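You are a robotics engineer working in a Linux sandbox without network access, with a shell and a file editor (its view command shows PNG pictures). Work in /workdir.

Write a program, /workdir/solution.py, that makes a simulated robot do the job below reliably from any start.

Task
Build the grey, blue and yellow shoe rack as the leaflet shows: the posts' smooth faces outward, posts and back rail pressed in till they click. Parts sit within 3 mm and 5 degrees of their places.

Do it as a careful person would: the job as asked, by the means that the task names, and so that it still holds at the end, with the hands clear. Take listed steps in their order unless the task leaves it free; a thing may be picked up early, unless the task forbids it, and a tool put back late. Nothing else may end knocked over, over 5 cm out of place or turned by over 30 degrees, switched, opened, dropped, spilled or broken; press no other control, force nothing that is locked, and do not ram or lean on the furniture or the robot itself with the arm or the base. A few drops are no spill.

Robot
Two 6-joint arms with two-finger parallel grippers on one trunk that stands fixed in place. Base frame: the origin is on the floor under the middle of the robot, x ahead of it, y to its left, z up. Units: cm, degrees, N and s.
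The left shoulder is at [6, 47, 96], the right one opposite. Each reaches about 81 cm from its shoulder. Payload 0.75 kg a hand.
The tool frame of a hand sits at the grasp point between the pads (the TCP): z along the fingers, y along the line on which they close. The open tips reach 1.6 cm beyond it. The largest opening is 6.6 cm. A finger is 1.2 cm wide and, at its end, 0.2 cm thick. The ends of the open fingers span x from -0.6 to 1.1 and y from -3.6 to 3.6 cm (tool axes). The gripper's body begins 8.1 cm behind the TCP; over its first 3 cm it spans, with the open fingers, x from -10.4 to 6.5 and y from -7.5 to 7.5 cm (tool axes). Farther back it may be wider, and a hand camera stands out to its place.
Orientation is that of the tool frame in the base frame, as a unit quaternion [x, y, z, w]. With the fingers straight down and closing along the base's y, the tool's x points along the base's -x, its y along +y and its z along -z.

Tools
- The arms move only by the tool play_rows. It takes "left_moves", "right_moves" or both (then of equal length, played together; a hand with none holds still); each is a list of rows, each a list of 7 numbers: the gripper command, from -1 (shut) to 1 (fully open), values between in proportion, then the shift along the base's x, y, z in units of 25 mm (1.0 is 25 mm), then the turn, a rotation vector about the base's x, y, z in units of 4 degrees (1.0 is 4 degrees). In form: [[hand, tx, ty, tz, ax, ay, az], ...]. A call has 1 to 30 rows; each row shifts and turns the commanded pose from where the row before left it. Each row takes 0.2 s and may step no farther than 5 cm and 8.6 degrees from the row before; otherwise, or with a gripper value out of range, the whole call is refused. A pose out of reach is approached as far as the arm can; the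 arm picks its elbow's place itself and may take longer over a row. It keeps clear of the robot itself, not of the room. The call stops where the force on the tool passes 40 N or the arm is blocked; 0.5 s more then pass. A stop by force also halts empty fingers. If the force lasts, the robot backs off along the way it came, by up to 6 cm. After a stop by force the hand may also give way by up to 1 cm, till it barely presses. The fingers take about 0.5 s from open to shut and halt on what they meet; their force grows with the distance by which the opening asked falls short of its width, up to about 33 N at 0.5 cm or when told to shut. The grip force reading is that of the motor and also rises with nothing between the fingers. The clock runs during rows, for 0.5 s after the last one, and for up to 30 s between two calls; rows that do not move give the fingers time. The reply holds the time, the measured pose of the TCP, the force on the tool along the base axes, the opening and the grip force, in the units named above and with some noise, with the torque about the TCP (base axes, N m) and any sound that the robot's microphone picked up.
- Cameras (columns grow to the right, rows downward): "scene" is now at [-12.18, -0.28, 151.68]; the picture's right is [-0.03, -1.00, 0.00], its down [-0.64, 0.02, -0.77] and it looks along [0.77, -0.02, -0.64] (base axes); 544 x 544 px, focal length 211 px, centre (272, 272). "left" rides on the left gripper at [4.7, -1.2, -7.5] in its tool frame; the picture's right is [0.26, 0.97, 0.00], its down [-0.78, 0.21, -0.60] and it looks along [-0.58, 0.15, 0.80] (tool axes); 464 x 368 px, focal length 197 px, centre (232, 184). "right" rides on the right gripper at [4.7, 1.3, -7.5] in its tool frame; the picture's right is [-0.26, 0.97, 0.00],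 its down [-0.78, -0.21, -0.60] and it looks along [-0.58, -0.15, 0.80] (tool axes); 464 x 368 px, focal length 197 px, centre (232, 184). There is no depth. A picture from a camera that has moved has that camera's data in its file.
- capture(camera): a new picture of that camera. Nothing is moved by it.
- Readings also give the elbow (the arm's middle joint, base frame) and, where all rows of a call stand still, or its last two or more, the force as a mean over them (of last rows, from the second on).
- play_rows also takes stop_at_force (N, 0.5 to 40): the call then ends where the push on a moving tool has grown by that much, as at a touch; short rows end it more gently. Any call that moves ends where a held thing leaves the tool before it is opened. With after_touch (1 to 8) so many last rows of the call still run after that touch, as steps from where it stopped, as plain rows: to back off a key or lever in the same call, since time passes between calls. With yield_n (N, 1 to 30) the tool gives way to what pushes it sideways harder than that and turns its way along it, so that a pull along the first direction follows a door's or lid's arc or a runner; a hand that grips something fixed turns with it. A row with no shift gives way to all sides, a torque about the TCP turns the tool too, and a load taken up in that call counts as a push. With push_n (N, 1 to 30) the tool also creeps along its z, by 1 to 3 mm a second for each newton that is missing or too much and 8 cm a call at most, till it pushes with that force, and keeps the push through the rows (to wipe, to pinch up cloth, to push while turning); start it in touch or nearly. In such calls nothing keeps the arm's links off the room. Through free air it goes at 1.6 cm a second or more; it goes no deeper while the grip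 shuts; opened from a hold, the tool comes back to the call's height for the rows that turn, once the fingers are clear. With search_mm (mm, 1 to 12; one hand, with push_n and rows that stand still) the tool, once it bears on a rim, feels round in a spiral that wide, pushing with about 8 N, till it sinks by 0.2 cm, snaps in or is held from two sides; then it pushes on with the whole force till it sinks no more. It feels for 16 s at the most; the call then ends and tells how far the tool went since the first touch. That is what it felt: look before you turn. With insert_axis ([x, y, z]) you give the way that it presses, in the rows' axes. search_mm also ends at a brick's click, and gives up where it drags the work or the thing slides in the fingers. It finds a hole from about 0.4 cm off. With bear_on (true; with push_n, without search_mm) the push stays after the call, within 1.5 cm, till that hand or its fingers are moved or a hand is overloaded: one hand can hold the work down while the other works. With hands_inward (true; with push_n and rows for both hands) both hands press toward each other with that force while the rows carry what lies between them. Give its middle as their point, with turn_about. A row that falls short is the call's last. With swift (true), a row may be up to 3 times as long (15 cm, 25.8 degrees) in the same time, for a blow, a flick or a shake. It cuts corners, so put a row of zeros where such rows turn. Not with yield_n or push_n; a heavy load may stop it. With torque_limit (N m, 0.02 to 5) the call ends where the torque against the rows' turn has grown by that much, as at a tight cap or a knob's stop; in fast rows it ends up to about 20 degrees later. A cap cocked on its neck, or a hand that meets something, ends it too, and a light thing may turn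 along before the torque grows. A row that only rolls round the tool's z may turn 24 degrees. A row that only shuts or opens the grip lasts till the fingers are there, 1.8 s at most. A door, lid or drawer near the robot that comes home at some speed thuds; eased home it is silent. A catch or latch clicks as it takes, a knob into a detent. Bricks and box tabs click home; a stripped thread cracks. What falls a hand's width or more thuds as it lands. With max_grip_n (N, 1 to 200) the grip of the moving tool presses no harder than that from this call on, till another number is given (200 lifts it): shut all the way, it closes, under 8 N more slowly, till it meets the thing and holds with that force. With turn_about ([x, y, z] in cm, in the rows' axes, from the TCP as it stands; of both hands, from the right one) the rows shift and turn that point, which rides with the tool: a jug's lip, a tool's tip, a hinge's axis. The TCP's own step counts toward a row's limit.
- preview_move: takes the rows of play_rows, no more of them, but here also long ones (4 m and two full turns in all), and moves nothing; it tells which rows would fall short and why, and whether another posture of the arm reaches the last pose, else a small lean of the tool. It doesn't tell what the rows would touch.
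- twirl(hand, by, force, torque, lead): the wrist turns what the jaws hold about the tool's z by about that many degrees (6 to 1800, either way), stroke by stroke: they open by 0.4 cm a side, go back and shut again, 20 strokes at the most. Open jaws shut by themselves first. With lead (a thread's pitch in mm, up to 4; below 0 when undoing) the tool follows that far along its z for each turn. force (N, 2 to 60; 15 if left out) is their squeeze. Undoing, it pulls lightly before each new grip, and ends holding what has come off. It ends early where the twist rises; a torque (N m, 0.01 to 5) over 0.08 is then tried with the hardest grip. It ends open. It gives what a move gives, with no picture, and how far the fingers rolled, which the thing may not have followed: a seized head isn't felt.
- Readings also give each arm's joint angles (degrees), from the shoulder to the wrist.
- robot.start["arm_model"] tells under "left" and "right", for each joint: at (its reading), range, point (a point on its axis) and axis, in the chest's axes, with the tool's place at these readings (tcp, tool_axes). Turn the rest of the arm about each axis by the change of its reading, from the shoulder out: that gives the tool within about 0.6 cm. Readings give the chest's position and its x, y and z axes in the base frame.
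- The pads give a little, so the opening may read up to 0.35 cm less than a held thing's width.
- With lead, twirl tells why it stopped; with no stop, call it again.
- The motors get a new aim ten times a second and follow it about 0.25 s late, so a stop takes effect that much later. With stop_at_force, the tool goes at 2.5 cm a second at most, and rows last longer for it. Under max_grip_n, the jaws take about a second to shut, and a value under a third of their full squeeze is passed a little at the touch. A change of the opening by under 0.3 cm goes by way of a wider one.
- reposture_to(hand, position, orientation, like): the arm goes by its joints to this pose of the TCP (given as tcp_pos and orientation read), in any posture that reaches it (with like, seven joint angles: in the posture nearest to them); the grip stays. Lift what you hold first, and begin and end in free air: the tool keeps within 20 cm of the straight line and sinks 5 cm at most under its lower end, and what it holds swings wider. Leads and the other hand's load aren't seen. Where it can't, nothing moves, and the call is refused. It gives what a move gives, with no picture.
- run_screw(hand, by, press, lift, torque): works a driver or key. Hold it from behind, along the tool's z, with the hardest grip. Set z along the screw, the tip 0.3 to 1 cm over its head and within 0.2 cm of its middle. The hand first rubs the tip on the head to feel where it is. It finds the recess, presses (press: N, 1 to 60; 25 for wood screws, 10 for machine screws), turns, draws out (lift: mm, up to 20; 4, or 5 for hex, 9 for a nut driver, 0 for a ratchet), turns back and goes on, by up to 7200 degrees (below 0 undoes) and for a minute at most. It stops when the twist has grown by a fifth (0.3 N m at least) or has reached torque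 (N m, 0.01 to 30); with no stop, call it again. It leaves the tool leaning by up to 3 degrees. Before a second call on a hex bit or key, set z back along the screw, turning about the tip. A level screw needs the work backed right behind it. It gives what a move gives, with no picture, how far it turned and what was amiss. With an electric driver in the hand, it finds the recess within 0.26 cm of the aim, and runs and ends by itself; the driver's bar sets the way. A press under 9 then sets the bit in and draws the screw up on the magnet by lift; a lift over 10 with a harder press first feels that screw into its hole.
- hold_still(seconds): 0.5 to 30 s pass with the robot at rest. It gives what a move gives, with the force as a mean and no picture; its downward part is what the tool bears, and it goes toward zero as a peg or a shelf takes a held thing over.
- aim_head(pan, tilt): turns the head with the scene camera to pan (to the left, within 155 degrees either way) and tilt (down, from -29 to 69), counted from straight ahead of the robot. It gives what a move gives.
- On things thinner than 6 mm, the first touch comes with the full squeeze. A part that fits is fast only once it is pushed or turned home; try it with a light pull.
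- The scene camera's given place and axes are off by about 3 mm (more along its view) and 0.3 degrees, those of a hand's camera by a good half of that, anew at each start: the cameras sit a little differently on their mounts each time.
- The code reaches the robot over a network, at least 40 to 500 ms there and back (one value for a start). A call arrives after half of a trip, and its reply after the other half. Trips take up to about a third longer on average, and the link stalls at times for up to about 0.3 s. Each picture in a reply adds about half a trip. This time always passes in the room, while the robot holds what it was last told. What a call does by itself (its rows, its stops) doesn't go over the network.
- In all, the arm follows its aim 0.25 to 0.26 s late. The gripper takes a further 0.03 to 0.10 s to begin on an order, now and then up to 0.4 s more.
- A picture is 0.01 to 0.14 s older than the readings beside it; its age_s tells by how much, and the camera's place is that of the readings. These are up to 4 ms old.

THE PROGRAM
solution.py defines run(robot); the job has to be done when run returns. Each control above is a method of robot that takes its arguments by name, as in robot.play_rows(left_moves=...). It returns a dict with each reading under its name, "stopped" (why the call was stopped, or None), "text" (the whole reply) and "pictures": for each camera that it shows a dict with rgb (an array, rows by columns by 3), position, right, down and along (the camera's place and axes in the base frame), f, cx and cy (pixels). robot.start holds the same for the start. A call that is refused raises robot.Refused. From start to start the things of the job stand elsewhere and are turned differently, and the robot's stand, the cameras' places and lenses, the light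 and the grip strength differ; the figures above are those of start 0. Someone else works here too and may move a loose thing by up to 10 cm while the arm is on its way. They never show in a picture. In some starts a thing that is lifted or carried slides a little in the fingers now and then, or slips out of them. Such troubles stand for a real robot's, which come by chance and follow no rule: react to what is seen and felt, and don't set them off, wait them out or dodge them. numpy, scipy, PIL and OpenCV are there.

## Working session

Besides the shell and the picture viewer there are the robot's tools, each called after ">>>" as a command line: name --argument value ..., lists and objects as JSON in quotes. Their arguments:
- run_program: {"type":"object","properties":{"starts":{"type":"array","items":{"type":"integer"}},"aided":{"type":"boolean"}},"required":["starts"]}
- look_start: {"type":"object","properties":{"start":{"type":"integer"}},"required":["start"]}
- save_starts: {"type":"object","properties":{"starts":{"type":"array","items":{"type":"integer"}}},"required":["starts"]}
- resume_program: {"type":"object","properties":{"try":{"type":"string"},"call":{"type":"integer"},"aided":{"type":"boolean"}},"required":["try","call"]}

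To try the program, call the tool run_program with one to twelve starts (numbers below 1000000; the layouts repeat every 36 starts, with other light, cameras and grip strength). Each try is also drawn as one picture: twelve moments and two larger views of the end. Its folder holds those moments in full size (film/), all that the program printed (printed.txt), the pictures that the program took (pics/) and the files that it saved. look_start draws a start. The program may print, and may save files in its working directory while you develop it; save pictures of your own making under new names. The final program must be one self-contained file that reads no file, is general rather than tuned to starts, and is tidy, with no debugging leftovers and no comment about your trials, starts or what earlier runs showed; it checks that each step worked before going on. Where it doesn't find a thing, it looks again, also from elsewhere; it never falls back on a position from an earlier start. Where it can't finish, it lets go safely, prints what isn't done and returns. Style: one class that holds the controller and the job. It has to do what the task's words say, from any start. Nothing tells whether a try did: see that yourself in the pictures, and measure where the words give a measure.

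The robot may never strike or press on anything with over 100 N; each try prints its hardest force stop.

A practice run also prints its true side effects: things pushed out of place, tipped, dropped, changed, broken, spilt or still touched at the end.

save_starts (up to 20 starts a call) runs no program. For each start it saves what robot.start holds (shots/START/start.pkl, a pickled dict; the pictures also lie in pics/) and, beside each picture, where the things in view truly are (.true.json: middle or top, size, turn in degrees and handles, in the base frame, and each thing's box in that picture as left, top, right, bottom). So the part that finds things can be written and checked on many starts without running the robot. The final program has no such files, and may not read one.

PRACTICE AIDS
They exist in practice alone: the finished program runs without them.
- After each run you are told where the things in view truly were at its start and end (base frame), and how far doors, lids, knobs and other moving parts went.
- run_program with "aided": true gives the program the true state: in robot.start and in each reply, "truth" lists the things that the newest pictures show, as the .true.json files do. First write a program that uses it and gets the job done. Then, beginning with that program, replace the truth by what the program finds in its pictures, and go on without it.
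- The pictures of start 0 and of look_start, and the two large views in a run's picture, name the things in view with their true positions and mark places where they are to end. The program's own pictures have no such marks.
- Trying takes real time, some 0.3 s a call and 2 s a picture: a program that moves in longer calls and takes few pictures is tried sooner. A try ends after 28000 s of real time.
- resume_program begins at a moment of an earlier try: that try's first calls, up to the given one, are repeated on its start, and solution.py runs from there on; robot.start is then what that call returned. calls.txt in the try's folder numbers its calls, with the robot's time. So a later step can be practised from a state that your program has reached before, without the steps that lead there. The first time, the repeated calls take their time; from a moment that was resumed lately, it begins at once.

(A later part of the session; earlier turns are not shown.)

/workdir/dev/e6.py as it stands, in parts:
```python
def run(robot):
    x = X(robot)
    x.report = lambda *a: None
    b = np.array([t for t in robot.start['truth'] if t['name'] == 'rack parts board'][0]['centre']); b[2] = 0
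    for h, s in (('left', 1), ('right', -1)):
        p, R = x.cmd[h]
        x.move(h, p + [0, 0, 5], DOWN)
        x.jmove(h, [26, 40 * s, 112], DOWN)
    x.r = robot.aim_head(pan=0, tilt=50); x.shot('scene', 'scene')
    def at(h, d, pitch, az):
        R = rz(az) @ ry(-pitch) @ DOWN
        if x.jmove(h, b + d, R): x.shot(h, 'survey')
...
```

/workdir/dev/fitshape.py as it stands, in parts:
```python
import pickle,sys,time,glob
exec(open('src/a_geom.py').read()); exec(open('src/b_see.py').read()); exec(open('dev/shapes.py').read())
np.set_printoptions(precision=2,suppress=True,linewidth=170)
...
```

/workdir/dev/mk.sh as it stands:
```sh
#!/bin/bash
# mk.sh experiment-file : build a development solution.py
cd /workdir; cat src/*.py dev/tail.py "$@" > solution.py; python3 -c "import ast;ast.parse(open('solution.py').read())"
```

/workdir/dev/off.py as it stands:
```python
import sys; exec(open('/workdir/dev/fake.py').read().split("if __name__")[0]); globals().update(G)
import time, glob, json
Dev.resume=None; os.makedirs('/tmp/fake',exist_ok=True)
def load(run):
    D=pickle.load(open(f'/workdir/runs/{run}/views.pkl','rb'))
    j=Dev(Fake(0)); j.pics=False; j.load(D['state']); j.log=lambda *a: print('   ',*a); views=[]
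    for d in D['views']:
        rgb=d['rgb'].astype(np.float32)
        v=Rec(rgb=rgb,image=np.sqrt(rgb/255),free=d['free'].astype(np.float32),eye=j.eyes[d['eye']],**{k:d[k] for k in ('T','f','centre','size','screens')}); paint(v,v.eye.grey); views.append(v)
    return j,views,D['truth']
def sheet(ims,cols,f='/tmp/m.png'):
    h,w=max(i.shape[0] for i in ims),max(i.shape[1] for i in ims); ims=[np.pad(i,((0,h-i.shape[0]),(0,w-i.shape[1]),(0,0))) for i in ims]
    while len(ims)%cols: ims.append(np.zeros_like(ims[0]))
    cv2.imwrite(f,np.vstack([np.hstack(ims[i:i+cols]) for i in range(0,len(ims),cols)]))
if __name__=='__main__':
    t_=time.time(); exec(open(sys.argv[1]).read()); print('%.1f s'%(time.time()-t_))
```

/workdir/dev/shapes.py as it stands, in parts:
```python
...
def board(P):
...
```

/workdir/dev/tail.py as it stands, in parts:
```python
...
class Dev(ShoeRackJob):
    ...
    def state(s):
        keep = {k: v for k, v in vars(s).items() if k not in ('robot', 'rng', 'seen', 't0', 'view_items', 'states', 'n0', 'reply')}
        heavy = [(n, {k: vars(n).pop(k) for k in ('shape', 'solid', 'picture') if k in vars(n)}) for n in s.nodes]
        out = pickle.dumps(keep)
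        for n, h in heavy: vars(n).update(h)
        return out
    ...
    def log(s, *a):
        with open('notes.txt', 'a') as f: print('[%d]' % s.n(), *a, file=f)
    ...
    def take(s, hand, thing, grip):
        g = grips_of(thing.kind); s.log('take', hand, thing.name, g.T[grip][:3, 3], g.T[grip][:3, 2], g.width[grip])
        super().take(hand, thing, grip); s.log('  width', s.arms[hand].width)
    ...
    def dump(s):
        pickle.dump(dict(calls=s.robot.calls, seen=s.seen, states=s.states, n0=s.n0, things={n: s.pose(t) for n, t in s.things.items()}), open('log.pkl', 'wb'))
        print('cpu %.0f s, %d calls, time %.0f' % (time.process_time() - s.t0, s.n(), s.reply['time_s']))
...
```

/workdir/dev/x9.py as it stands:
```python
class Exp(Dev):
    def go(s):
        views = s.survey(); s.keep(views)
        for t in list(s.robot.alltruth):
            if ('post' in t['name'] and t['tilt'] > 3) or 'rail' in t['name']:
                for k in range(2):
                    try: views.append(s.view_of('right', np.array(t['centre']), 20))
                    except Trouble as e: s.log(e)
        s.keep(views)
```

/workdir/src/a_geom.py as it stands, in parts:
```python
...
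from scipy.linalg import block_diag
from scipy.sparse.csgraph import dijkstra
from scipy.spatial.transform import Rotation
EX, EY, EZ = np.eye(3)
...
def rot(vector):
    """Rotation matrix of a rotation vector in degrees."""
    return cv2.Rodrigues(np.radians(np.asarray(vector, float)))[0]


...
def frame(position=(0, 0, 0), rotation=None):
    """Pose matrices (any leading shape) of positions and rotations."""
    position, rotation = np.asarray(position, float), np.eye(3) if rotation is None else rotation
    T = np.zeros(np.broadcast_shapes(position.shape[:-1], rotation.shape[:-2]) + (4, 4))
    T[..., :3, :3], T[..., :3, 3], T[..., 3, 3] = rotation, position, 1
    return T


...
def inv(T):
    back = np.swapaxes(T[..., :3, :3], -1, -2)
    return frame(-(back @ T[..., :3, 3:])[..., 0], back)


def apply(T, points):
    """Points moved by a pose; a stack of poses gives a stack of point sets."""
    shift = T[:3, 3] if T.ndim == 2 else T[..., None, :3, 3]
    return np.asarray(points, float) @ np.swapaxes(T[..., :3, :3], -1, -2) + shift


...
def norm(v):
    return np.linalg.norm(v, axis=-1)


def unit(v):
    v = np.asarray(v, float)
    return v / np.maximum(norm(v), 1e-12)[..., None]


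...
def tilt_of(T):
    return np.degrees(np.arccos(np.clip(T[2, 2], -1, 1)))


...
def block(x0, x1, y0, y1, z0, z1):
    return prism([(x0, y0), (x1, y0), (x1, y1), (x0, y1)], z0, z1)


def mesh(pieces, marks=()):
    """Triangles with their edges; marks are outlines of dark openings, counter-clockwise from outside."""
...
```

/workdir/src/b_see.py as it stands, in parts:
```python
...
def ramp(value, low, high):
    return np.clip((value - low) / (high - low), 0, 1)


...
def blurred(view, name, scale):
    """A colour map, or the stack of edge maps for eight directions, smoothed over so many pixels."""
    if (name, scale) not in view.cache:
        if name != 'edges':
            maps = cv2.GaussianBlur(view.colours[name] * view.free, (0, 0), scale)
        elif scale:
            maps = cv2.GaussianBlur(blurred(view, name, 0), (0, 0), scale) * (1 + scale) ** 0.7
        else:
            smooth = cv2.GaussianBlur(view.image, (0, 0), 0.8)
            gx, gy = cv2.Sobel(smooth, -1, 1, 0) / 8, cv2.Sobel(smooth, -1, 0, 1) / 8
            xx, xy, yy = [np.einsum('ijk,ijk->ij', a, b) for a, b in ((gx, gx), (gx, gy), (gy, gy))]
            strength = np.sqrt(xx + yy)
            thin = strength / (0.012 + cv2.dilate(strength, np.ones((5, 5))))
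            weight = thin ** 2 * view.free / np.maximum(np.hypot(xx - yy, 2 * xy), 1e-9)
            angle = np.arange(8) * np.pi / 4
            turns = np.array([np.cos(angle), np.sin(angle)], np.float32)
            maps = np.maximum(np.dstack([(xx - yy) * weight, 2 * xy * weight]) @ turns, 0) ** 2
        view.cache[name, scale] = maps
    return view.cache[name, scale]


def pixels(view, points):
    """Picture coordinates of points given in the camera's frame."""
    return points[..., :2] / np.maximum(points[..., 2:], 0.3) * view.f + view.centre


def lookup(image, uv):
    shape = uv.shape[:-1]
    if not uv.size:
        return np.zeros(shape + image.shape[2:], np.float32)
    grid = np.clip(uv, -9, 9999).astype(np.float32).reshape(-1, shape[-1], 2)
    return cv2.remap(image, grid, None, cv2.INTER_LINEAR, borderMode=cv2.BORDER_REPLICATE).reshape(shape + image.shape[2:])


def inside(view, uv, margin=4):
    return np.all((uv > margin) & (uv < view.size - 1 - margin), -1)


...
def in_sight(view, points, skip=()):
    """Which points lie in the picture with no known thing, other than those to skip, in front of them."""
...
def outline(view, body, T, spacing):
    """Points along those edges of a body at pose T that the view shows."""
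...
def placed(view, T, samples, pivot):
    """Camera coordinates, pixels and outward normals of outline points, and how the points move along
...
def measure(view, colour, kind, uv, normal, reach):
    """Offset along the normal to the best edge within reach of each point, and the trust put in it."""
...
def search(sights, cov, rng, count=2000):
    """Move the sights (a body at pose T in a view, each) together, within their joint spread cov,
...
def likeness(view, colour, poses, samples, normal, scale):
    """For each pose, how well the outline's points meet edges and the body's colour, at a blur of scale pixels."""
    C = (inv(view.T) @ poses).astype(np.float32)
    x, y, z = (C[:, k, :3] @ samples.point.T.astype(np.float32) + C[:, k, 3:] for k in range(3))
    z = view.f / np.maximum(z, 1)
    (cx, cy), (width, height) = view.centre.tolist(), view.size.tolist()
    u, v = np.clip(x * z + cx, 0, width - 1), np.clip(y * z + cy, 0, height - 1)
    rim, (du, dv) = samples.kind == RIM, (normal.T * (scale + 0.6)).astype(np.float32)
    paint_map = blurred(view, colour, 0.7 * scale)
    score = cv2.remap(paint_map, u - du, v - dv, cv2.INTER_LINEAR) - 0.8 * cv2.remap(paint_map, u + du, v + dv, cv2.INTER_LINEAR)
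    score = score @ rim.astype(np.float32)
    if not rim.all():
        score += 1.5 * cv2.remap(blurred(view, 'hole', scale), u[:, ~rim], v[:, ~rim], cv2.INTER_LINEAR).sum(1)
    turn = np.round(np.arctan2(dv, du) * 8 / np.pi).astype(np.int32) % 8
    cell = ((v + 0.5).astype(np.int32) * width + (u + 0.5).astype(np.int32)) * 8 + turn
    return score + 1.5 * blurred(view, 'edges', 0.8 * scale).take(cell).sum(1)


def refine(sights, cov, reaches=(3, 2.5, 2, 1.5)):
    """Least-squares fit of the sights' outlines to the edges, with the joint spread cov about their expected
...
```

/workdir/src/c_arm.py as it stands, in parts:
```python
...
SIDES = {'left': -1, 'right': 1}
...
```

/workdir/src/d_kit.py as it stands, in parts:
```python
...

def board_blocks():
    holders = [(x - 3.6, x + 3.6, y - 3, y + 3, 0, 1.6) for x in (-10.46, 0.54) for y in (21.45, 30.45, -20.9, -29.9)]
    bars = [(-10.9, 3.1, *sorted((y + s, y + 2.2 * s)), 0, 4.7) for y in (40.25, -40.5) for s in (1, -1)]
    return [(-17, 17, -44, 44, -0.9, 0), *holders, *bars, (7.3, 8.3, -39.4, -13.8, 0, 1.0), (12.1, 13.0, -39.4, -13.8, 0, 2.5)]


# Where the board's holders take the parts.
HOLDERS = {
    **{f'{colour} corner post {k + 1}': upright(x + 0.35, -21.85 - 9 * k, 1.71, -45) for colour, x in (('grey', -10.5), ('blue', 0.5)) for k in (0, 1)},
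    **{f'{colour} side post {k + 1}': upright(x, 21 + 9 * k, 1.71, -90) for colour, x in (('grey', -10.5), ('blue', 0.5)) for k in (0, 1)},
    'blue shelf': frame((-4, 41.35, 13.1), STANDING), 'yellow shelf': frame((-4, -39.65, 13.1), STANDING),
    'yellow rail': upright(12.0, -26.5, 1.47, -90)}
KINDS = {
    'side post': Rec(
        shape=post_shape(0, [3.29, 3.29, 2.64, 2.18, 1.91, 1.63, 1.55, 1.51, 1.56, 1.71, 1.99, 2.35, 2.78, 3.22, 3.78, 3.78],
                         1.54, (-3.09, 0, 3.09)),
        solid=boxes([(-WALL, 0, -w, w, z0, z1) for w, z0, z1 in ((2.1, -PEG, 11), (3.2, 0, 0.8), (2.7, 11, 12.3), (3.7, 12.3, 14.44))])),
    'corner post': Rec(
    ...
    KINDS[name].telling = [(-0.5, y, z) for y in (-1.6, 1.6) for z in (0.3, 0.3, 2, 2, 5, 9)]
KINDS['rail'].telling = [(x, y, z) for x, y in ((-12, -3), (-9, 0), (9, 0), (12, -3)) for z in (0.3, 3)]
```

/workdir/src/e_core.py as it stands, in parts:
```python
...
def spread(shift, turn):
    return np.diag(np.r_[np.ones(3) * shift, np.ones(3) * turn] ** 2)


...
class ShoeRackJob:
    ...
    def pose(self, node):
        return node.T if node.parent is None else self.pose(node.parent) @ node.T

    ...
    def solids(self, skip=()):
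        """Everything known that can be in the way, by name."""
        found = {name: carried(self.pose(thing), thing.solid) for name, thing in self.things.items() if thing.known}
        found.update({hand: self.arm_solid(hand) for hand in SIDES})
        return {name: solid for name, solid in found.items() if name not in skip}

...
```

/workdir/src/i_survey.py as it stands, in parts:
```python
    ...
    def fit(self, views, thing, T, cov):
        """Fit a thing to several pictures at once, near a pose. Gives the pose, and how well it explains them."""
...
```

View /tmp/m.png

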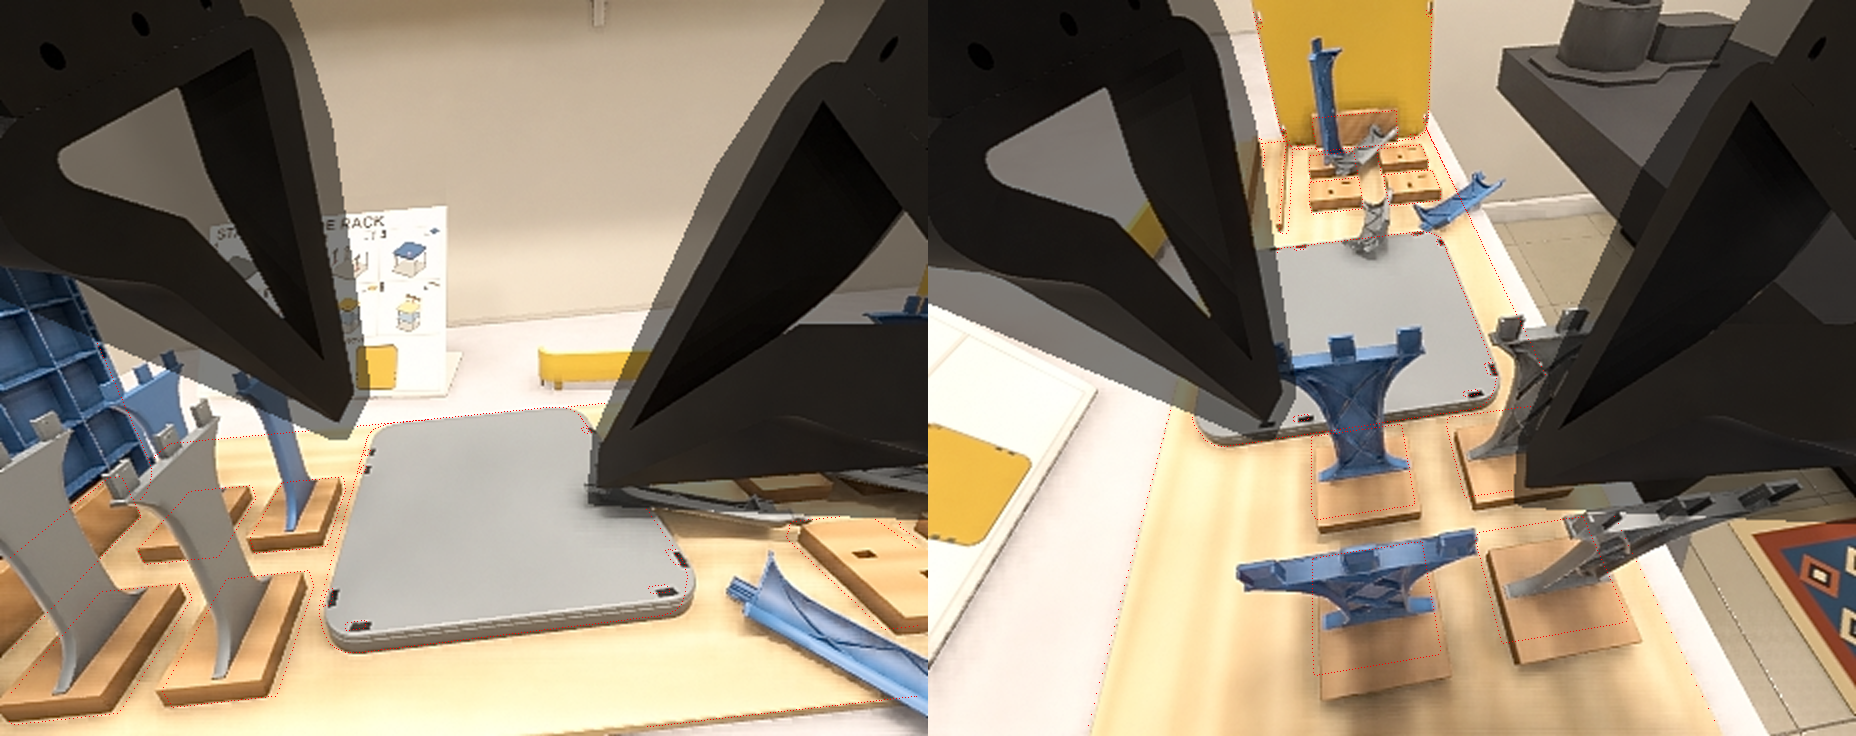

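```bash
cd /workdir; cat > /tmp/a.py <<'E'
def blocks(p):
    (bx,by,t, cx0,cx1,cy0,cy1,ch, sx0,sx1,sy0,sy1,sh, ax0,ax1,ai,ao,ah, r0,r1,r2,r3,ry0,ry1,rh0,rh1)=p
    H=[(x+cx0,x+cx1,y+cy0,y+cy1,0,ch) for x in (-10.5,.5) for y in (-21,-30)]+[(x+sx0,x+sx1,y+sy0,y+sy1,0,sh) for x in (-10.5,.5) for y in (21,30)]
    B=[(ax0,ax1,*sorted((y+ai*s,y+ao*s)),0,ah) for y in (40.5,-40.5) for s in (1,-1)]
    return [(-bx,bx,-by,by,-t,0),*H,*B,(r0,r1,ry0,ry1,0,rh0),(r2,r3,ry0,ry1,0,rh1)]
p=np.array([17,44,.9, -3.56,3.64,-2.9,3.1,1.6, -3.56,3.64,-2.55,3.45,1.6, -10.9,3.1,1,2.2,4.7, 7.3,8.3,12.1,13,-39.4,-13.8,1,2.5])
data=[]
for run in ('024_start0','024_start7','024_start10','024_start12','024_start21','024_start5'):
    j,V,tr=load(run); L=pickle.load(open(f'/workdir/runs/{run}/log.pkl','rb'))
    W=j.board.T; marks=[j.base,j.things['blue shelf'],j.things['yellow shelf']]
    posts=[]
    for n,T in HOLDERS.items():
        if 'shelf' not in n:
            th=j.things[n]; c=apply(W@T,th.middle)
            if any(t['name'] in n.replace('rail','back rail') and norm(np.subtract(t['centre'],c))<2.5 and t['tilt']<2 for t in tr): th.T=T; th.known=True; posts.append(th)
    for n in ('blue shelf','yellow shelf'): j.things[n].T=HOLDERS[n]
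    for v,s in zip(V[1:],L['seen'][1:]):
        v.screens=j.solids(SIDES); th=marks+posts; pv=W[:3,3]
        # camera error common to all
        S=[Rec(view=v,body=t,T=j.pose(t),expected=j.pose(t),pivot=pv) for t in th]
        cov=np.kron(np.ones((len(S),len(S))),spread(.5,.5))+np.kron(np.eye(len(S)),spread(.03,.05))
        search(S,cov,j.rng); refine(S,cov)
        n=sum(x.count for x in S); sup=sum(x.count*x.support for x in S)/max(n,1)
        b=max(S,key=lambda x:x.count); v.T=b.expected@inv(b.T)@v.T; v.cache={}
        if sup>.75 and n>200: data.append((v,W)); v.rgb=None
print(len(data))
for it,reach in enumerate((5,4,3,2,2)):
    sh=mesh([block(*b) for b in blocks(p)]); dV=[]
    for i in range(len(p)):
        q=p.copy(); q[i]+=.01; dV.append((np.vstack([block(*b)[0] for b in blocks(q)])-sh.V)/.01)
    dV=np.array(dV); body=Rec(shape=sh,name='board'); A=np.eye(len(p))*4; g=np.zeros(len(p)); hit=tot=0
    for v,W in data:
        s=outline(v,body,W,4); X,uv,nr,sl=placed(v,W,s,np.zeros(3)); off,tru=measure(v,'wood',s.kind,uv,nr,reach)
        ix=sh.index[s.edge]; d=dV[:,ix[:,0]]*(1-s.t)[:,None]+dV[:,ix[:,1]]*s.t[:,None]
        J=np.einsum('pnk,nk->np',d,sl[:,:3]@W[:3,:3]); w=tru/(1+(off/(.4*reach))**2)**2
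        A+=J.T*w@J; g+=J.T*w@off; hit+=((abs(off)<1)*(tru>.2)).sum(); tot+=len(off)
    p+=np.linalg.solve(A,g); print('%.2f'%(hit/tot),p.round(2))
E
OMP_NUM_THREADS=1 python3 dev/off.py /tmp/a.py
```

```text
53
0.55 [ 17.02  44.02   0.75  -3.56   3.62  -2.96   3.01   1.64  -3.58   3.61  -2.38   3.56   1.68 -10.94   3.05   1.01   2.15   4.92   7.6    8.38  12.25  13.02 -39.51 -13.84
   0.72   2.5 ]
0.67 [ 17.03  44.03   0.73  -3.57   3.61  -3.01   2.95   1.66  -3.59   3.58  -2.29   3.63   1.7  -10.97   3.03   1.     2.14   4.97   7.74   8.46  12.29  13.04 -39.59 -13.84
   0.54   2.48]
0.73 [ 17.03  44.03   0.73  -3.57   3.6   -3.04   2.92   1.67  -3.6    3.57  -2.22   3.68   1.69 -10.98   3.03   0.99   2.13   4.97   7.76   8.5   12.3   13.05 -39.65 -13.83
   0.49   2.48]
0.76 [ 17.03  44.03   0.73  -3.57   3.6   -3.05   2.91   1.67  -3.61   3.57  -2.17   3.72   1.68 -10.98   3.02   0.97   2.13   4.96   7.77   8.52  12.31  13.06 -39.68 -13.83
   0.47   2.48]
0.77 [ 17.03  44.03   0.73  -3.57   3.6   -3.06   2.9    1.67  -3.61   3.56  -2.15   3.79   1.66 -10.98   3.02   0.96   2.13   4.96   7.78   8.53  12.31  13.06 -39.7  -13.82
   0.46   2.48]
9.3 s
```

```bash
cd /workdir; python3 - <<'E'
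p='src/d_kit.py'; s=open(p).read()
old=s[s.index("def board_blocks():"):s.index("# Where the board's holders")]
new='''def board_blocks():
    holders = [(x - 3.58, x + 3.58, y - 2.98, y + 2.98, 0, 1.67) for x in (-10.5, 0.5) for y in (21.9, 30.9, -21.07, -30.07)]
    bars = [(-11, 3, *sorted((y + 0.96 * s, y + 2.13 * s)), 0, 4.96) for y in (40.5, -40.5) for s in (1, -1)]
    return [(-17, 17, -44, 44, -0.75, 0), *holders, *bars, (7.78, 8.53, -39.7, -13.8, 0, 0.46), (12.3, 13.06, -39.7, -13.8, 0, 2.48)]


'''
s=s.replace(old,new)
s=s.replace('''KINDS['rail'].telling =''','''    KINDS[name].spine, KINDS[name].length = frame((-0.6, 0, 6.6)), 14.0
KINDS['rail'].spine, KINDS['rail'].length = frame((0, -0.6, 2.2), rot((0, 90, 0))), 23.0
KINDS['rail'].telling =''')
open(p,'w').write(s)

p='src/b_see.py'; s=open(p).read()
s=s.replace('''            maps = cv2.GaussianBlur(blurred(view, name, 0), (0, 0), scale) * (1 + scale) ** 0.7
''','''            maps = cv2.GaussianBlur(blurred(view, name, 0), (0, 0), scale)
''')
s=s.replace('''            maps = np.maximum(np.dstack([(xx - yy) * weight, 2 * xy * weight]) @ turns, 0) ** 2
''','''            maps = (255 * np.maximum(np.dstack([(xx - yy) * weight, 2 * xy * weight]) @ turns, 0) ** 2).astype(np.uint8)
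''')
s=s.replace("return score + 1.5 * blurred(view, 'edges', 0.8 * scale).take(cell).sum(1)","return score + 1.5 / 255 * (1 + 0.8 * scale) ** 0.7 * blurred(view, 'edges', 0.8 * scale).take(cell).sum(1)")
s+='''

def silhouette(view, shape, T):
    """Mask of the pixels that a mesh covers."""
    mask, X = np.zeros(view.size[::-1], np.uint8), apply(inv(view.T) @ T, shape.V)
    corners = np.round(np.clip(pixels(view, X), -3000, 3000) * 4).astype(np.int32)
    front = np.sum((shape.N @ (view.T[:3, :3].T @ T[:3, :3]).T) * X[shape.F[:, 0]], 1) < 0
    for face in shape.F[front & (X[shape.F, 2].min(1) > 0.3)]:
        cv2.fillConvexPoly(mask, corners[face], 1, shift=2)
    return mask


def best_line(volume, length, rng):
    """Middle (in cells) and direction of the line of that length that lies best in a volume, and its mean value."""
    ways = [rot((0, 0, yaw)) @ rot((0, pitch, 0)) @ EX for yaw in range(0, 180, 9) for pitch in (-14, 0, 14)]
    ways = np.array(ways + [rot((0, 0, yaw)) @ rot((0, tilt, 0)) @ EZ for yaw in range(0, 360, 45) for tilt in (3, 16, 35)])
    middles = rng.permutation(np.argwhere(volume > 0.5 * volume.max()))[:1500]
    steps = np.round(ways[:, None] * np.linspace(-0.5, 0.5, 13)[:, None] * length).astype(int)
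    cells = np.clip(middles[:, None, None] + steps, 0, np.array(volume.shape) - 1)
    score = volume[cells[..., 0], cells[..., 1], cells[..., 2]].mean(-1)
    i, k = np.unravel_index(score.argmax(), score.shape)
    return middles[i], ways[k], score[i, k]
'''
open(p,'w').write(s)
p='src/a_geom.py'; s=open(p).read()
s=s.replace("from scipy.sparse.csgraph","from scipy.ndimage import gaussian_filter\nfrom scipy.sparse.csgraph")
open(p,'w').write(s)
E
cat > src/j_find.py <<'E'

    def evidence(self, view, colour):
        """Per pixel, how much speaks for (to 1) or against (to -1) an unknown part of that colour."""
        kit = np.maximum.reduce([view.colours[name] for name in ('grey', 'blue', 'yellow')])
        value = 1.3 * view.colours[colour] + 0.7 * kit - 1
        covered = np.zeros(value.shape, np.uint8)
        for thing in self.things.values():
            if thing.known and thing.colour == colour and thing is not self.base:
                covered |= silhouette(view, thing.shape, self.pose(thing))
        if colour == 'grey':
            # On the grey shelf a grey part shows only by its shading.
            whole = silhouette(view, self.base.shape, self.base.T)
            top = cv2.erode(silhouette(view, mesh([block(-11.6, 11.6, -11.8, 11.8, -0.1, 0)]), self.base.T), np.ones((3, 3))) * view.free > 0
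            value[cv2.dilate(whole, np.ones((3, 3))) > 0] = 0
            if top.any():
                shade = cv2.GaussianBlur(view.image[..., 1], (0, 0), 1)
                odd = cv2.dilate(ramp(np.abs(shade / np.median(shade[top]) - 1), 0.04, 0.09), np.ones((3, 3)))
                value[top] = (1.6 * odd * view.colours['grey'] - 0.6)[top]
        return value * view.free * (1 - cv2.dilate(covered, np.ones((3, 3))))

    def unexplained(self, views, colour):
        """Over a grid of the space above the table: how surely something of that colour is there that isn't known."""
        grid = np.mgrid[-27:42, -68:48, 0:17].transpose(1, 2, 3, 0)
        points, volume = apply(self.board.T, grid.reshape(-1, 3)), np.full(grid.shape[:3], -0.5)
        values = []
        for view in views:
            X = apply(inv(view.T), points)
            uv = pixels(view, X).reshape(len(grid), -1, 2)
            values.append((lookup(self.evidence(view, colour), uv) * inside(view, uv, 1)).reshape(-1) * (X[:, 2] > 5))
        some = np.flatnonzero(np.maximum(values, 0).sum(0) > 1.2)
        some = some[np.argsort(-np.sum(values, 0)[some])[:4000]]
        if len(some):
            values = np.array([value[some] * in_sight(view, points[some]) for view, value in zip(views, values)])
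            volume.flat[some] = np.maximum((values + np.minimum(values, 0)).sum(0) / (np.abs(values).sum(0) + 1), -0.5)
        return gaussian_filter(volume, 0.5), self.board.T @ frame(grid[0, 0, 0])

    def clearest(self, views, thing, T, count):
        """The views that show most of a thing at a pose."""
        points = apply(T, thing.shape.V[::7])
        merits = [in_sight(view, points, [thing.name]).mean() ** 2 / max(norm(view.T[:3, 3] - points.mean(0)), 22) for view in views]
        return [views[k] for k in np.argsort(merits)[::-1][:count]]

    def turned_fits(self, views, thing, spine):
        """Fits of a long part that lies along the z axis of spine: either end first, and rolled every way."""
        back = inv(KINDS[thing.kind].spine)
        poses = [spine @ frame(rotation=rot((flip, 0, 0)) @ rot((0, 0, roll))) @ back for flip in (0, 180) for roll in range(0, 360, 45)]
        views, axes = self.clearest(views, thing, poses[0], 4), np.kron(np.eye(2), spine[:3, :3])
        fits = [self.fit(views[:3], thing, T, axes @ spread((0.7, 0.7, 1.0), (5, 5, 14)) @ axes.T) for T in poses]
        fits = sorted(fits, key=lambda fit: -fit.support)[:5]
        fits = [self.fit(views, thing, fit.T, axes @ spread(0.3, (2, 2, 8)) @ axes.T) for fit in fits]
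        return sorted(fits, key=lambda fit: -fit.support)
E
cat > /tmp/a.py <<'E'
def anchor(j,V,run):
    # old recordings: register each view anew on the known things
    th=[t for t in j.things.values() if t.known]; pv=j.board.T[:3,3]
    for n in ('blue shelf','yellow shelf'): j.things[n].T=HOLDERS[n]
    for v in V:
        v.screens={**v.screens,**j.solids(SIDES)}
        S=[Rec(view=v,body=t,T=j.pose(t),expected=j.pose(t),pivot=pv) for t in th]
        cov=np.kron(np.ones((len(S),len(S))),spread(.5,.4))+np.kron(np.eye(len(S)),spread(.03,.05))
        search(S,cov,j.rng); refine(S,cov)
        b=max(S,key=lambda x:x.count); v.T=b.expected@inv(b.T)@v.T; v.cache={}
    D=pickle.load(open(f'/workdir/runs/{run}/views.pkl','rb'))
    for d,v in zip(D['views'],V): d['T']=v.T
    D['state']=j.state(); pickle.dump(D,open(f'/workdir/runs/{run}/views.pkl','wb'))
for run in sorted(glob.glob('/workdir/runs/024_*')):
    run=run.split('/')[-1]; j,V,tr=load(run); anchor(j,V,run)
E
dev/mk.sh dev/x9.py; OMP_NUM_THREADS=1 python3 dev/off.py /tmp/a.py
cat > /tmp/b.py <<'E'
def tcentre(th,T):
    return apply(T,{'corner post':(-2.0,0,6.49),'side post':(-.38,0,6.49),'rail':(0,-1.85,1.53)}[th.kind])
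def cmp(j,th,T,tr):
    b=[t for t in tr if t['name']=='rack parts board'][0]; off=np.r_[j.board.T[:2,3]-b['centre'][:2],j.board.T[2,3]-74.9]
    c=tcentre(th,T)-off; t=min([t for t in tr if t['name'].replace('back ','') in th.name],key=lambda t:norm(c-t['centre']))
    return 'err %.1f tilt %.0f/%d'%(norm(c-t['centre']),tilt_of(T),t['tilt'])
def screens(j,V):
    for v in V: v.screens={**{k:s for k,s in v.screens.items() if k in SIDES},**j.solids(SIDES)}
if sys.argv[1]=='/tmp/b.py':
  for n in sys.argv[2].split(','):
    j,V,tr=load('024_start'+n); V=V[:9]; print('==',n); screens(j,V); out=[]
    for name,T in HOLDERS.items():
        th=j.things[name]
        if th.known: continue
        T=j.board.T@T; f=j.fit(j.clearest(V,th,T,4),th,T,spread(.15,1)); out.append('%.2f'%f.support)
        if f.support>.6: th.known=True; screens(j,V); out[-1]+='(%s)'%cmp(j,th,T,tr).split()[1]
    print(*out)
    for th in j.things.values():
        if th.known: continue
        t0=time.time(); vol,O=j.unexplained(V,th.colour); m,w,sc=best_line(vol,KINDS[th.kind].length,j.rng); t1=time.time()
        w=O[:3,:3]@w; x=unit(np.cross(w,np.cross(EZ+.01*EX,w))); sp=frame(apply(O,m),np.column_stack([x,np.cross(w,x),w]))
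        F=j.turned_fits(V,th,sp); print(' ',th.name,'%.2f'%sc,m+(-27,-68,0),'|'.join('%.2f %s'%(f.support,cmp(j,th,f.T,tr)) for f in F[:4]),'%.1f+%.1fs'%(t1-t0,time.time()-t1))
        th.parent,th.T,th.known=None,F[0].T,True; screens(j,V)
E
OMP_NUM_THREADS=1 python3 dev/off.py /tmp/b.py 0,1,5,7,8,9 > /tmp/o1 & OMP_NUM_THREADS=1 python3 dev/off.py /tmp/b.py 10,11,12,19,20,21 > /tmp/o2; wait; cat /tmp/o1 /tmp/o2
```

```text
== 0
0.15 0.65(0.1) 0.09 0.69(0.1) 0.82(0.1) 0.86(0.1) 0.85(0.1) 0.80(0.1) 0.23
  grey corner post 1 0.63 [ -8 -14   0] 0.78 err 0.5 tilt 93/90|0.66 err 0.5 tilt 93/90|0.65 err 3.0 tilt 93/90|0.59 err 2.8 tilt 86/90 0.2+0.9s
  blue corner post 1 0.72 [ 11 -12   1] 0.81 err 0.3 tilt 89/87|0.79 err 0.2 tilt 89/87|0.57 err 0.5 tilt 88/87|0.55 err 0.3 tilt 88/87 0.1+0.8s
  yellow rail 0.56 [31 14  0] 0.33 err 74.9 tilt 83/0|0.29 err 73.8 tilt 96/0|0.26 err 74.2 tilt 140/0|0.21 err 72.4 tilt 84/0 0.1+0.6s
== 1
0.56 0.08 0.13 0.66(0.3) 0.79(0.2) 0.81(0.2) 0.77(0.2) 0.67(0.2) 0.20
  grey corner post 1 0.46 [-12 -36   1] 0.65 err 1.0 tilt 92/90|0.60 err 2.5 tilt 89/90|0.59 err 0.7 tilt 92/90|0.55 err 3.1 tilt 91/90 0.2+0.8s
  grey corner post 2 0.15 [-11 -21  12] 0.51 err 0.5 tilt 5/0|0.48 err 0.4 tilt 178/0|0.37 err 2.7 tilt 7/0|0.36 err 1.8 tilt 7/0 0.2+1.1s
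  blue corner post 1 0.66 [-11 -15   1] 0.76 err 0.5 tilt 89/90|0.59 err 2.9 tilt 84/90|0.57 err 1.1 tilt 83/90|0.56 err 1.4 tilt 91/90 0.1+0.9s
  yellow rail 0.44 [30 21  0] 0.29 err 43.2 tilt 99/0|0.25 err 41.8 tilt 81/0|0.24 err 43.1 tilt 102/0|0.19 err 41.8 tilt 79/0 0.1+0.6s
== 5
0.85(0.3) 0.82(0.4) 0.83(0.2) 0.17 0.85(0.3) 0.80(0.3) 0.77(0.2) 0.81(0.3) 0.29
  blue corner post 2 0.47 [ -1 -38   8] 0.84 err 0.4 tilt 12/12|0.67 err 3.4 tilt 12/12|0.67 err 0.3 tilt 169/12|0.66 err 0.3 tilt 169/12 0.1+0.8s
  yellow rail 0.22 [ 14 -30   1] 0.74 err 0.4 tilt 92/90|0.54 err 3.6 tilt 18/90|0.46 err 3.5 tilt 159/90|0.43 err 3.5 tilt 8/90 0.1+0.8s
== 7
0.15 0.64(0.0) 0.51 0.52 0.80(0.0) 0.69(0.0) 0.81(0.0) 0.70(0.0) 0.20
  grey corner post 1 0.58 [-27  31   2] 0.17 err 62.9 tilt 73/0|0.17 err 61.8 tilt 108/0|0.16 err 62.6 tilt 76/0|0.14 err 63.5 tilt 73/0 0.2+0.8s
  blue corner post 1 0.36 [  0 -21  10] 0.67 err 0.7 tilt 0/0|0.66 err 0.7 tilt 1/0|0.52 err 0.7 tilt 179/0|0.45 err 1.0 tilt 177/0 0.2+1.3s
  blue corner post 2 0.25 [ -1 -30  11] 0.63 err 0.6 tilt 1/0|0.49 err 1.4 tilt 1/0|0.48 err 0.3 tilt 178/0|0.43 err 1.4 tilt 4/0 0.1+1.1s
  yellow rail 0.43 [ 23 -17   3] 0.70 err 0.3 tilt 12/0|0.67 err 0.3 tilt 3/0|0.62 err 1.6 tilt 168/0|0.59 err 1.6 tilt 168/0 0.1+1.0s
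== 8
0.12 0.13 0.14 0.54 0.58 0.64(0.2) 0.70(0.2) 0.64(0.2) 0.34
  grey corner post 1 0.55 [-7 -8  4] 0.67 err 0.5 tilt 85/90|0.67 err 1.2 tilt 96/90|0.66 err 0.9 tilt 80/90|0.60 err 0.6 tilt 92/90 0.2+1.0s
  grey corner post 2 0.39 [ -9 -36   0] 0.68 err 1.0 tilt 94/90|0.58 err 1.0 tilt 76/90|0.55 err 2.9 tilt 102/90|0.52 err 2.2 tilt 77/90 0.2+0.8s
  blue corner post 1 0.55 [ 0 -8  2] 0.78 err 0.6 tilt 89/90|0.72 err 0.7 tilt 87/90|0.68 err 2.4 tilt 80/90|0.65 err 1.3 tilt 96/90 0.1+0.6s
  blue corner post 2 0.24 [ -1 -30   8] 0.60 err 0.5 tilt 2/0|0.41 err 2.0 tilt 13/0|0.41 err 1.9 tilt 14/0|0.40 err 1.3 tilt 13/0 0.1+0.8s
  grey side post 1 0.31 [-27  24   0] 0.32 err 18.8 tilt 9/0|0.30 err 18.5 tilt 170/0|0.28 err 19.0 tilt 11/0|0.27 err 18.6 tilt 9/0 0.1+0.4s
  yellow rail 0.25 [  6 -24   4] 0.80 err 0.3 tilt 1/0|0.77 err 0.2 tilt 0/0|0.77 err 0.2 tilt 1/0|0.66 err 1.4 tilt 179/0 0.1+0.8s
== 9
0.50 0.51 0.09 0.17 0.56 0.58 0.47 0.45 0.27
  grey corner post 1 0.31 [29 32 12] 0.50 err 67.0 tilt 69/0|0.47 err 66.8 tilt 111/0|0.42 err 67.3 tilt 104/0|0.35 err 67.4 tilt 74/0 0.1+0.4s
  grey corner post 2 0.30 [ 1 40  8] 0.39 err 60.9 tilt 98/0|0.37 err 60.4 tilt 102/0|0.31 err 61.3 tilt 102/0|0.30 err 62.3 tilt 79/0 0.1+0.4s
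  blue corner post 1 0.68 [  2 -22   3] 0.49 err 1.0 tilt 89/89|0.46 err 1.3 tilt 87/89|0.42 err 2.9 tilt 88/89|0.39 err 2.7 tilt 89/89 0.1+0.8s
  blue corner post 2 0.28 [-15 -35   0] 0.43 err 7.1 tilt 19/90|0.41 err 6.1 tilt 17/90|0.37 err 4.6 tilt 12/90|0.37 err 5.1 tilt 160/90 0.1+0.5s
  grey side post 1 0.28 [-7 36 12] 0.37 err 6.9 tilt 78/0|0.37 err 7.8 tilt 104/0|0.35 err 7.0 tilt 79/0|0.31 err 7.5 tilt 76/0 0.2+0.5s
  grey side post 2 0.25 [ -4 -36   0] 0.40 err 58.6 tilt 16/0|0.35 err 58.2 tilt 163/0|0.33 err 58.2 tilt 161/0|0.32 err 57.8 tilt 165/0 0.2+0.4s
  blue side post 1 0.27 [16 36  2] 0.34 err 17.6 tilt 168/0|0.30 err 17.8 tilt 16/0|0.28 err 17.9 tilt 165/0|0.27 err 17.9 tilt 15/0 0.1+0.4s
  blue side post 2 0.09 [-12 -36   0] 0.41 err 59.3 tilt 6/0|0.32 err 59.0 tilt 4/0|0.32 err 58.6 tilt 6/0|0.31 err 58.5 tilt 8/0 0.1+0.7s
  yellow rail 0.67 [ 22 -23   0] 0.73 err 0.6 tilt 100/98|0.68 err 3.0 tilt 79/98|0.66 err 1.3 tilt 80/98|0.64 err 2.7 tilt 101/98 0.1+0.6s
28.6 s
== 10
0.18 0.15 0.08 0.87(0.4) 0.72(0.2) 0.73(0.3) 0.65(0.2) 0.55 0.33
  grey corner post 1 0.64 [38 16 14] 0.36 err 51.5 tilt 108/79|0.26 err 51.9 tilt 72/79|0.25 err 50.1 tilt 110/79|0.23 err 50.6 tilt 76/79 0.2+0.5s
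  grey corner post 2 0.60 [29 10  8] 0.33 err 40.0 tilt 34/79|0.31 err 38.8 tilt 145/79|0.28 err 38.5 tilt 35/79|0.26 err 37.9 tilt 34/79 0.2+0.6s
  blue corner post 1 0.68 [-16 -16   0] 0.90 err 0.4 tilt 90/90|0.88 err 0.4 tilt 90/90|0.73 err 3.6 tilt 92/90|0.72 err 2.8 tilt 93/90 0.1+0.9s
  blue side post 2 -0.13 [ 1 31 13] 0.38 err 6.2 tilt 159/0|0.36 err 3.9 tilt 164/0|0.34 err 3.2 tilt 11/0|0.33 err 5.3 tilt 25/0 0.1+1.3s
  yellow rail 0.42 [29 19  0] 0.18 err 38.1 tilt 104/0|0.18 err 37.7 tilt 75/0|0.17 err 38.2 tilt 80/0|0.15 err 35.7 tilt 71/0 0.1+0.9s
== 11
0.14 0.22 0.41 0.43 0.62(0.2) 0.58 0.55 0.46 0.25
  grey corner post 1 0.62 [-9 -7  2] 0.65 err 0.9 tilt 87/88|0.62 err 0.5 tilt 88/88|0.57 err 0.8 tilt 92/88|0.55 err 1.8 tilt 85/88 0.2+1.1s
  grey corner post 2 0.13 [ -5 -39   7] 0.53 err 4.9 tilt 168/14|0.48 err 5.1 tilt 13/14|0.47 err 5.4 tilt 15/14|0.45 err 5.0 tilt 13/14 0.2+0.6s
  blue corner post 1 0.40 [  0 -21  11] 0.49 err 1.2 tilt 5/0|0.41 err 1.7 tilt 1/0|0.40 err 1.1 tilt 1/0|0.36 err 2.0 tilt 1/0 0.1+0.9s
  blue corner post 2 0.32 [ 0 30 15] 0.38 err 49.6 tilt 173/0|0.37 err 49.6 tilt 176/0|0.31 err 49.6 tilt 4/0|0.30 err 51.4 tilt 16/0 0.1+1.2s
  grey side post 2 0.07 [38 32  9] 0.43 err 48.1 tilt 103/0|0.41 err 48.0 tilt 77/0|0.40 err 48.0 tilt 102/0|0.39 err 48.9 tilt 72/0 0.1+0.3s
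  blue side post 1 0.27 [  0 -30  12] 0.39 err 51.2 tilt 1/0|0.39 err 51.3 tilt 177/0|0.38 err 50.9 tilt 6/0|0.36 err 51.2 tilt 174/0 0.1+0.8s
  blue side post 2 0.14 [ 1 22  6] 0.61 err 0.6 tilt 0/0|0.59 err 0.6 tilt 1/0|0.58 err 0.9 tilt 4/0|0.47 err 1.4 tilt 2/0 0.1+0.5s
  yellow rail 0.50 [ 21 -31   1] 0.59 err 0.8 tilt 102/97|0.56 err 0.5 tilt 103/97|0.45 err 0.9 tilt 22/97|0.42 err 1.2 tilt 24/97 0.1+0.5s
== 12
0.20 0.84(0.0) 0.45 0.14 0.82(0.0) 0.84(0.0) 0.88(0.0) 0.83(0.0) 0.74(0.1)
  grey corner post 1 0.49 [-10 -16   1] 0.82 err 0.1 tilt 90/90|0.75 err 0.1 tilt 89/90|0.71 err 3.1 tilt 90/90|0.66 err 0.2 tilt 88/90 0.1+0.7s
  blue corner post 1 0.70 [ -2 -29   2] 0.73 err 0.0 tilt 90/90|0.72 err 0.1 tilt 90/90|0.62 err 0.1 tilt 91/90|0.62 err 0.1 tilt 91/90 0.1+0.7s
  blue corner post 2 0.31 [  1 -22   8] 0.82 err 0.1 tilt 9/9|0.80 err 0.1 tilt 9/9|0.64 err 0.1 tilt 172/9|0.53 err 0.2 tilt 174/9 0.1+0.8s
== 19
0.64(0.0) 0.16 0.65(0.1) 0.17 0.68(0.0) 0.69(0.1) 0.51 0.63(0.1) 0.31
  grey corner post 2 0.61 [-12  47   0] 0.58 err 69.3 tilt 140/0|0.58 err 69.1 tilt 39/0|0.56 err 70.2 tilt 140/0|0.51 err 69.7 tilt 38/0 0.1+0.5s
  blue corner post 2 0.43 [ -2 -34   3] 0.72 err 0.9 tilt 100/100|0.69 err 0.8 tilt 81/100|0.68 err 0.8 tilt 97/100|0.61 err 2.0 tilt 93/100 0.1+0.6s
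  blue side post 1 -0.02 [ 1 22 11] 0.69 err 0.5 tilt 1/0|0.67 err 0.4 tilt 1/0|0.64 err 0.5 tilt 0/0|0.64 err 0.5 tilt 1/0 0.1+0.8s
  yellow rail 0.11 [ 20 -23   7] 0.41 err 8.6 tilt 90/0|0.34 err 11.3 tilt 89/0|0.27 err 7.3 tilt 145/0|0.24 err 8.6 tilt 90/0 0.1+0.9s
== 20
0.58 0.81(0.2) 0.18 0.19 0.74(0.2) 0.78(0.3) 0.67(0.2) 0.80(0.3) 0.20
  grey corner post 1 0.38 [-27  40  16] 0.28 err 63.4 tilt 102/0|0.25 err 62.1 tilt 103/0|0.24 err 62.0 tilt 80/0|0.23 err 62.5 tilt 104/0 0.2+0.6s
  blue corner post 1 0.70 [ -4 -15   0] 0.64 err 0.4 tilt 94/90|0.59 err 2.8 tilt 83/90|0.56 err 2.9 tilt 100/90|0.51 err 1.8 tilt 104/90 0.2+1.0s
  blue corner post 2 0.46 [  0 -30   2] 0.71 err 0.4 tilt 85/90|0.67 err 3.6 tilt 86/90|0.60 err 3.0 tilt 75/90|0.60 err 1.0 tilt 101/90 0.1+0.8s
  yellow rail 0.45 [26 18  0] 0.26 err 49.8 tilt 97/90|0.25 err 48.2 tilt 85/90|0.23 err 49.2 tilt 101/90|0.21 err 48.6 tilt 84/90 0.1+0.6s
== 21
0.60(0.1) 0.24 0.08 0.71(0.1) 0.72(0.1) 0.80(0.2) 0.76(0.1) 0.83(0.1) 0.19
  grey corner post 2 0.73 [ 28 -46   1] 0.01 err 38.1 tilt 102/19|0.00 err 39.9 tilt 105/19|0.00 err 38.8 tilt 103/19|0.00 err 38.0 tilt 104/19 0.2+0.4s
  blue corner post 1 0.63 [  0 -14   3] 0.67 err 0.5 tilt 89/87|0.65 err 0.6 tilt 88/87|0.55 err 0.5 tilt 91/87|0.54 err 0.5 tilt 90/87 0.1+0.6s
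  yellow rail 0.66 [ 30 -16   2] 0.78 err 0.1 tilt 3/0|0.78 err 0.1 tilt 3/0|0.67 err 1.3 tilt 177/0|0.66 err 1.3 tilt 177/0 0.1+0.6s
27.7 sTraceback (most recent call last):
  File "/workdir/dev/off.py", line 16, in <module>
    t_=time.time(); exec(open(sys.argv[1]).read()); print('%.1f s'%(time.time()-t_))
                    ~~~~^^^^^^^^^^^^^^^^^^^^^^^^^^
  File "<string>", line 15, in <module>
  File "<string>", line 13, in anchor
  File "solution.py", line 1609, in state
    out = pickle.dumps(keep)
AttributeError: Can't get local object 'load.<locals>.<lambda>'
```

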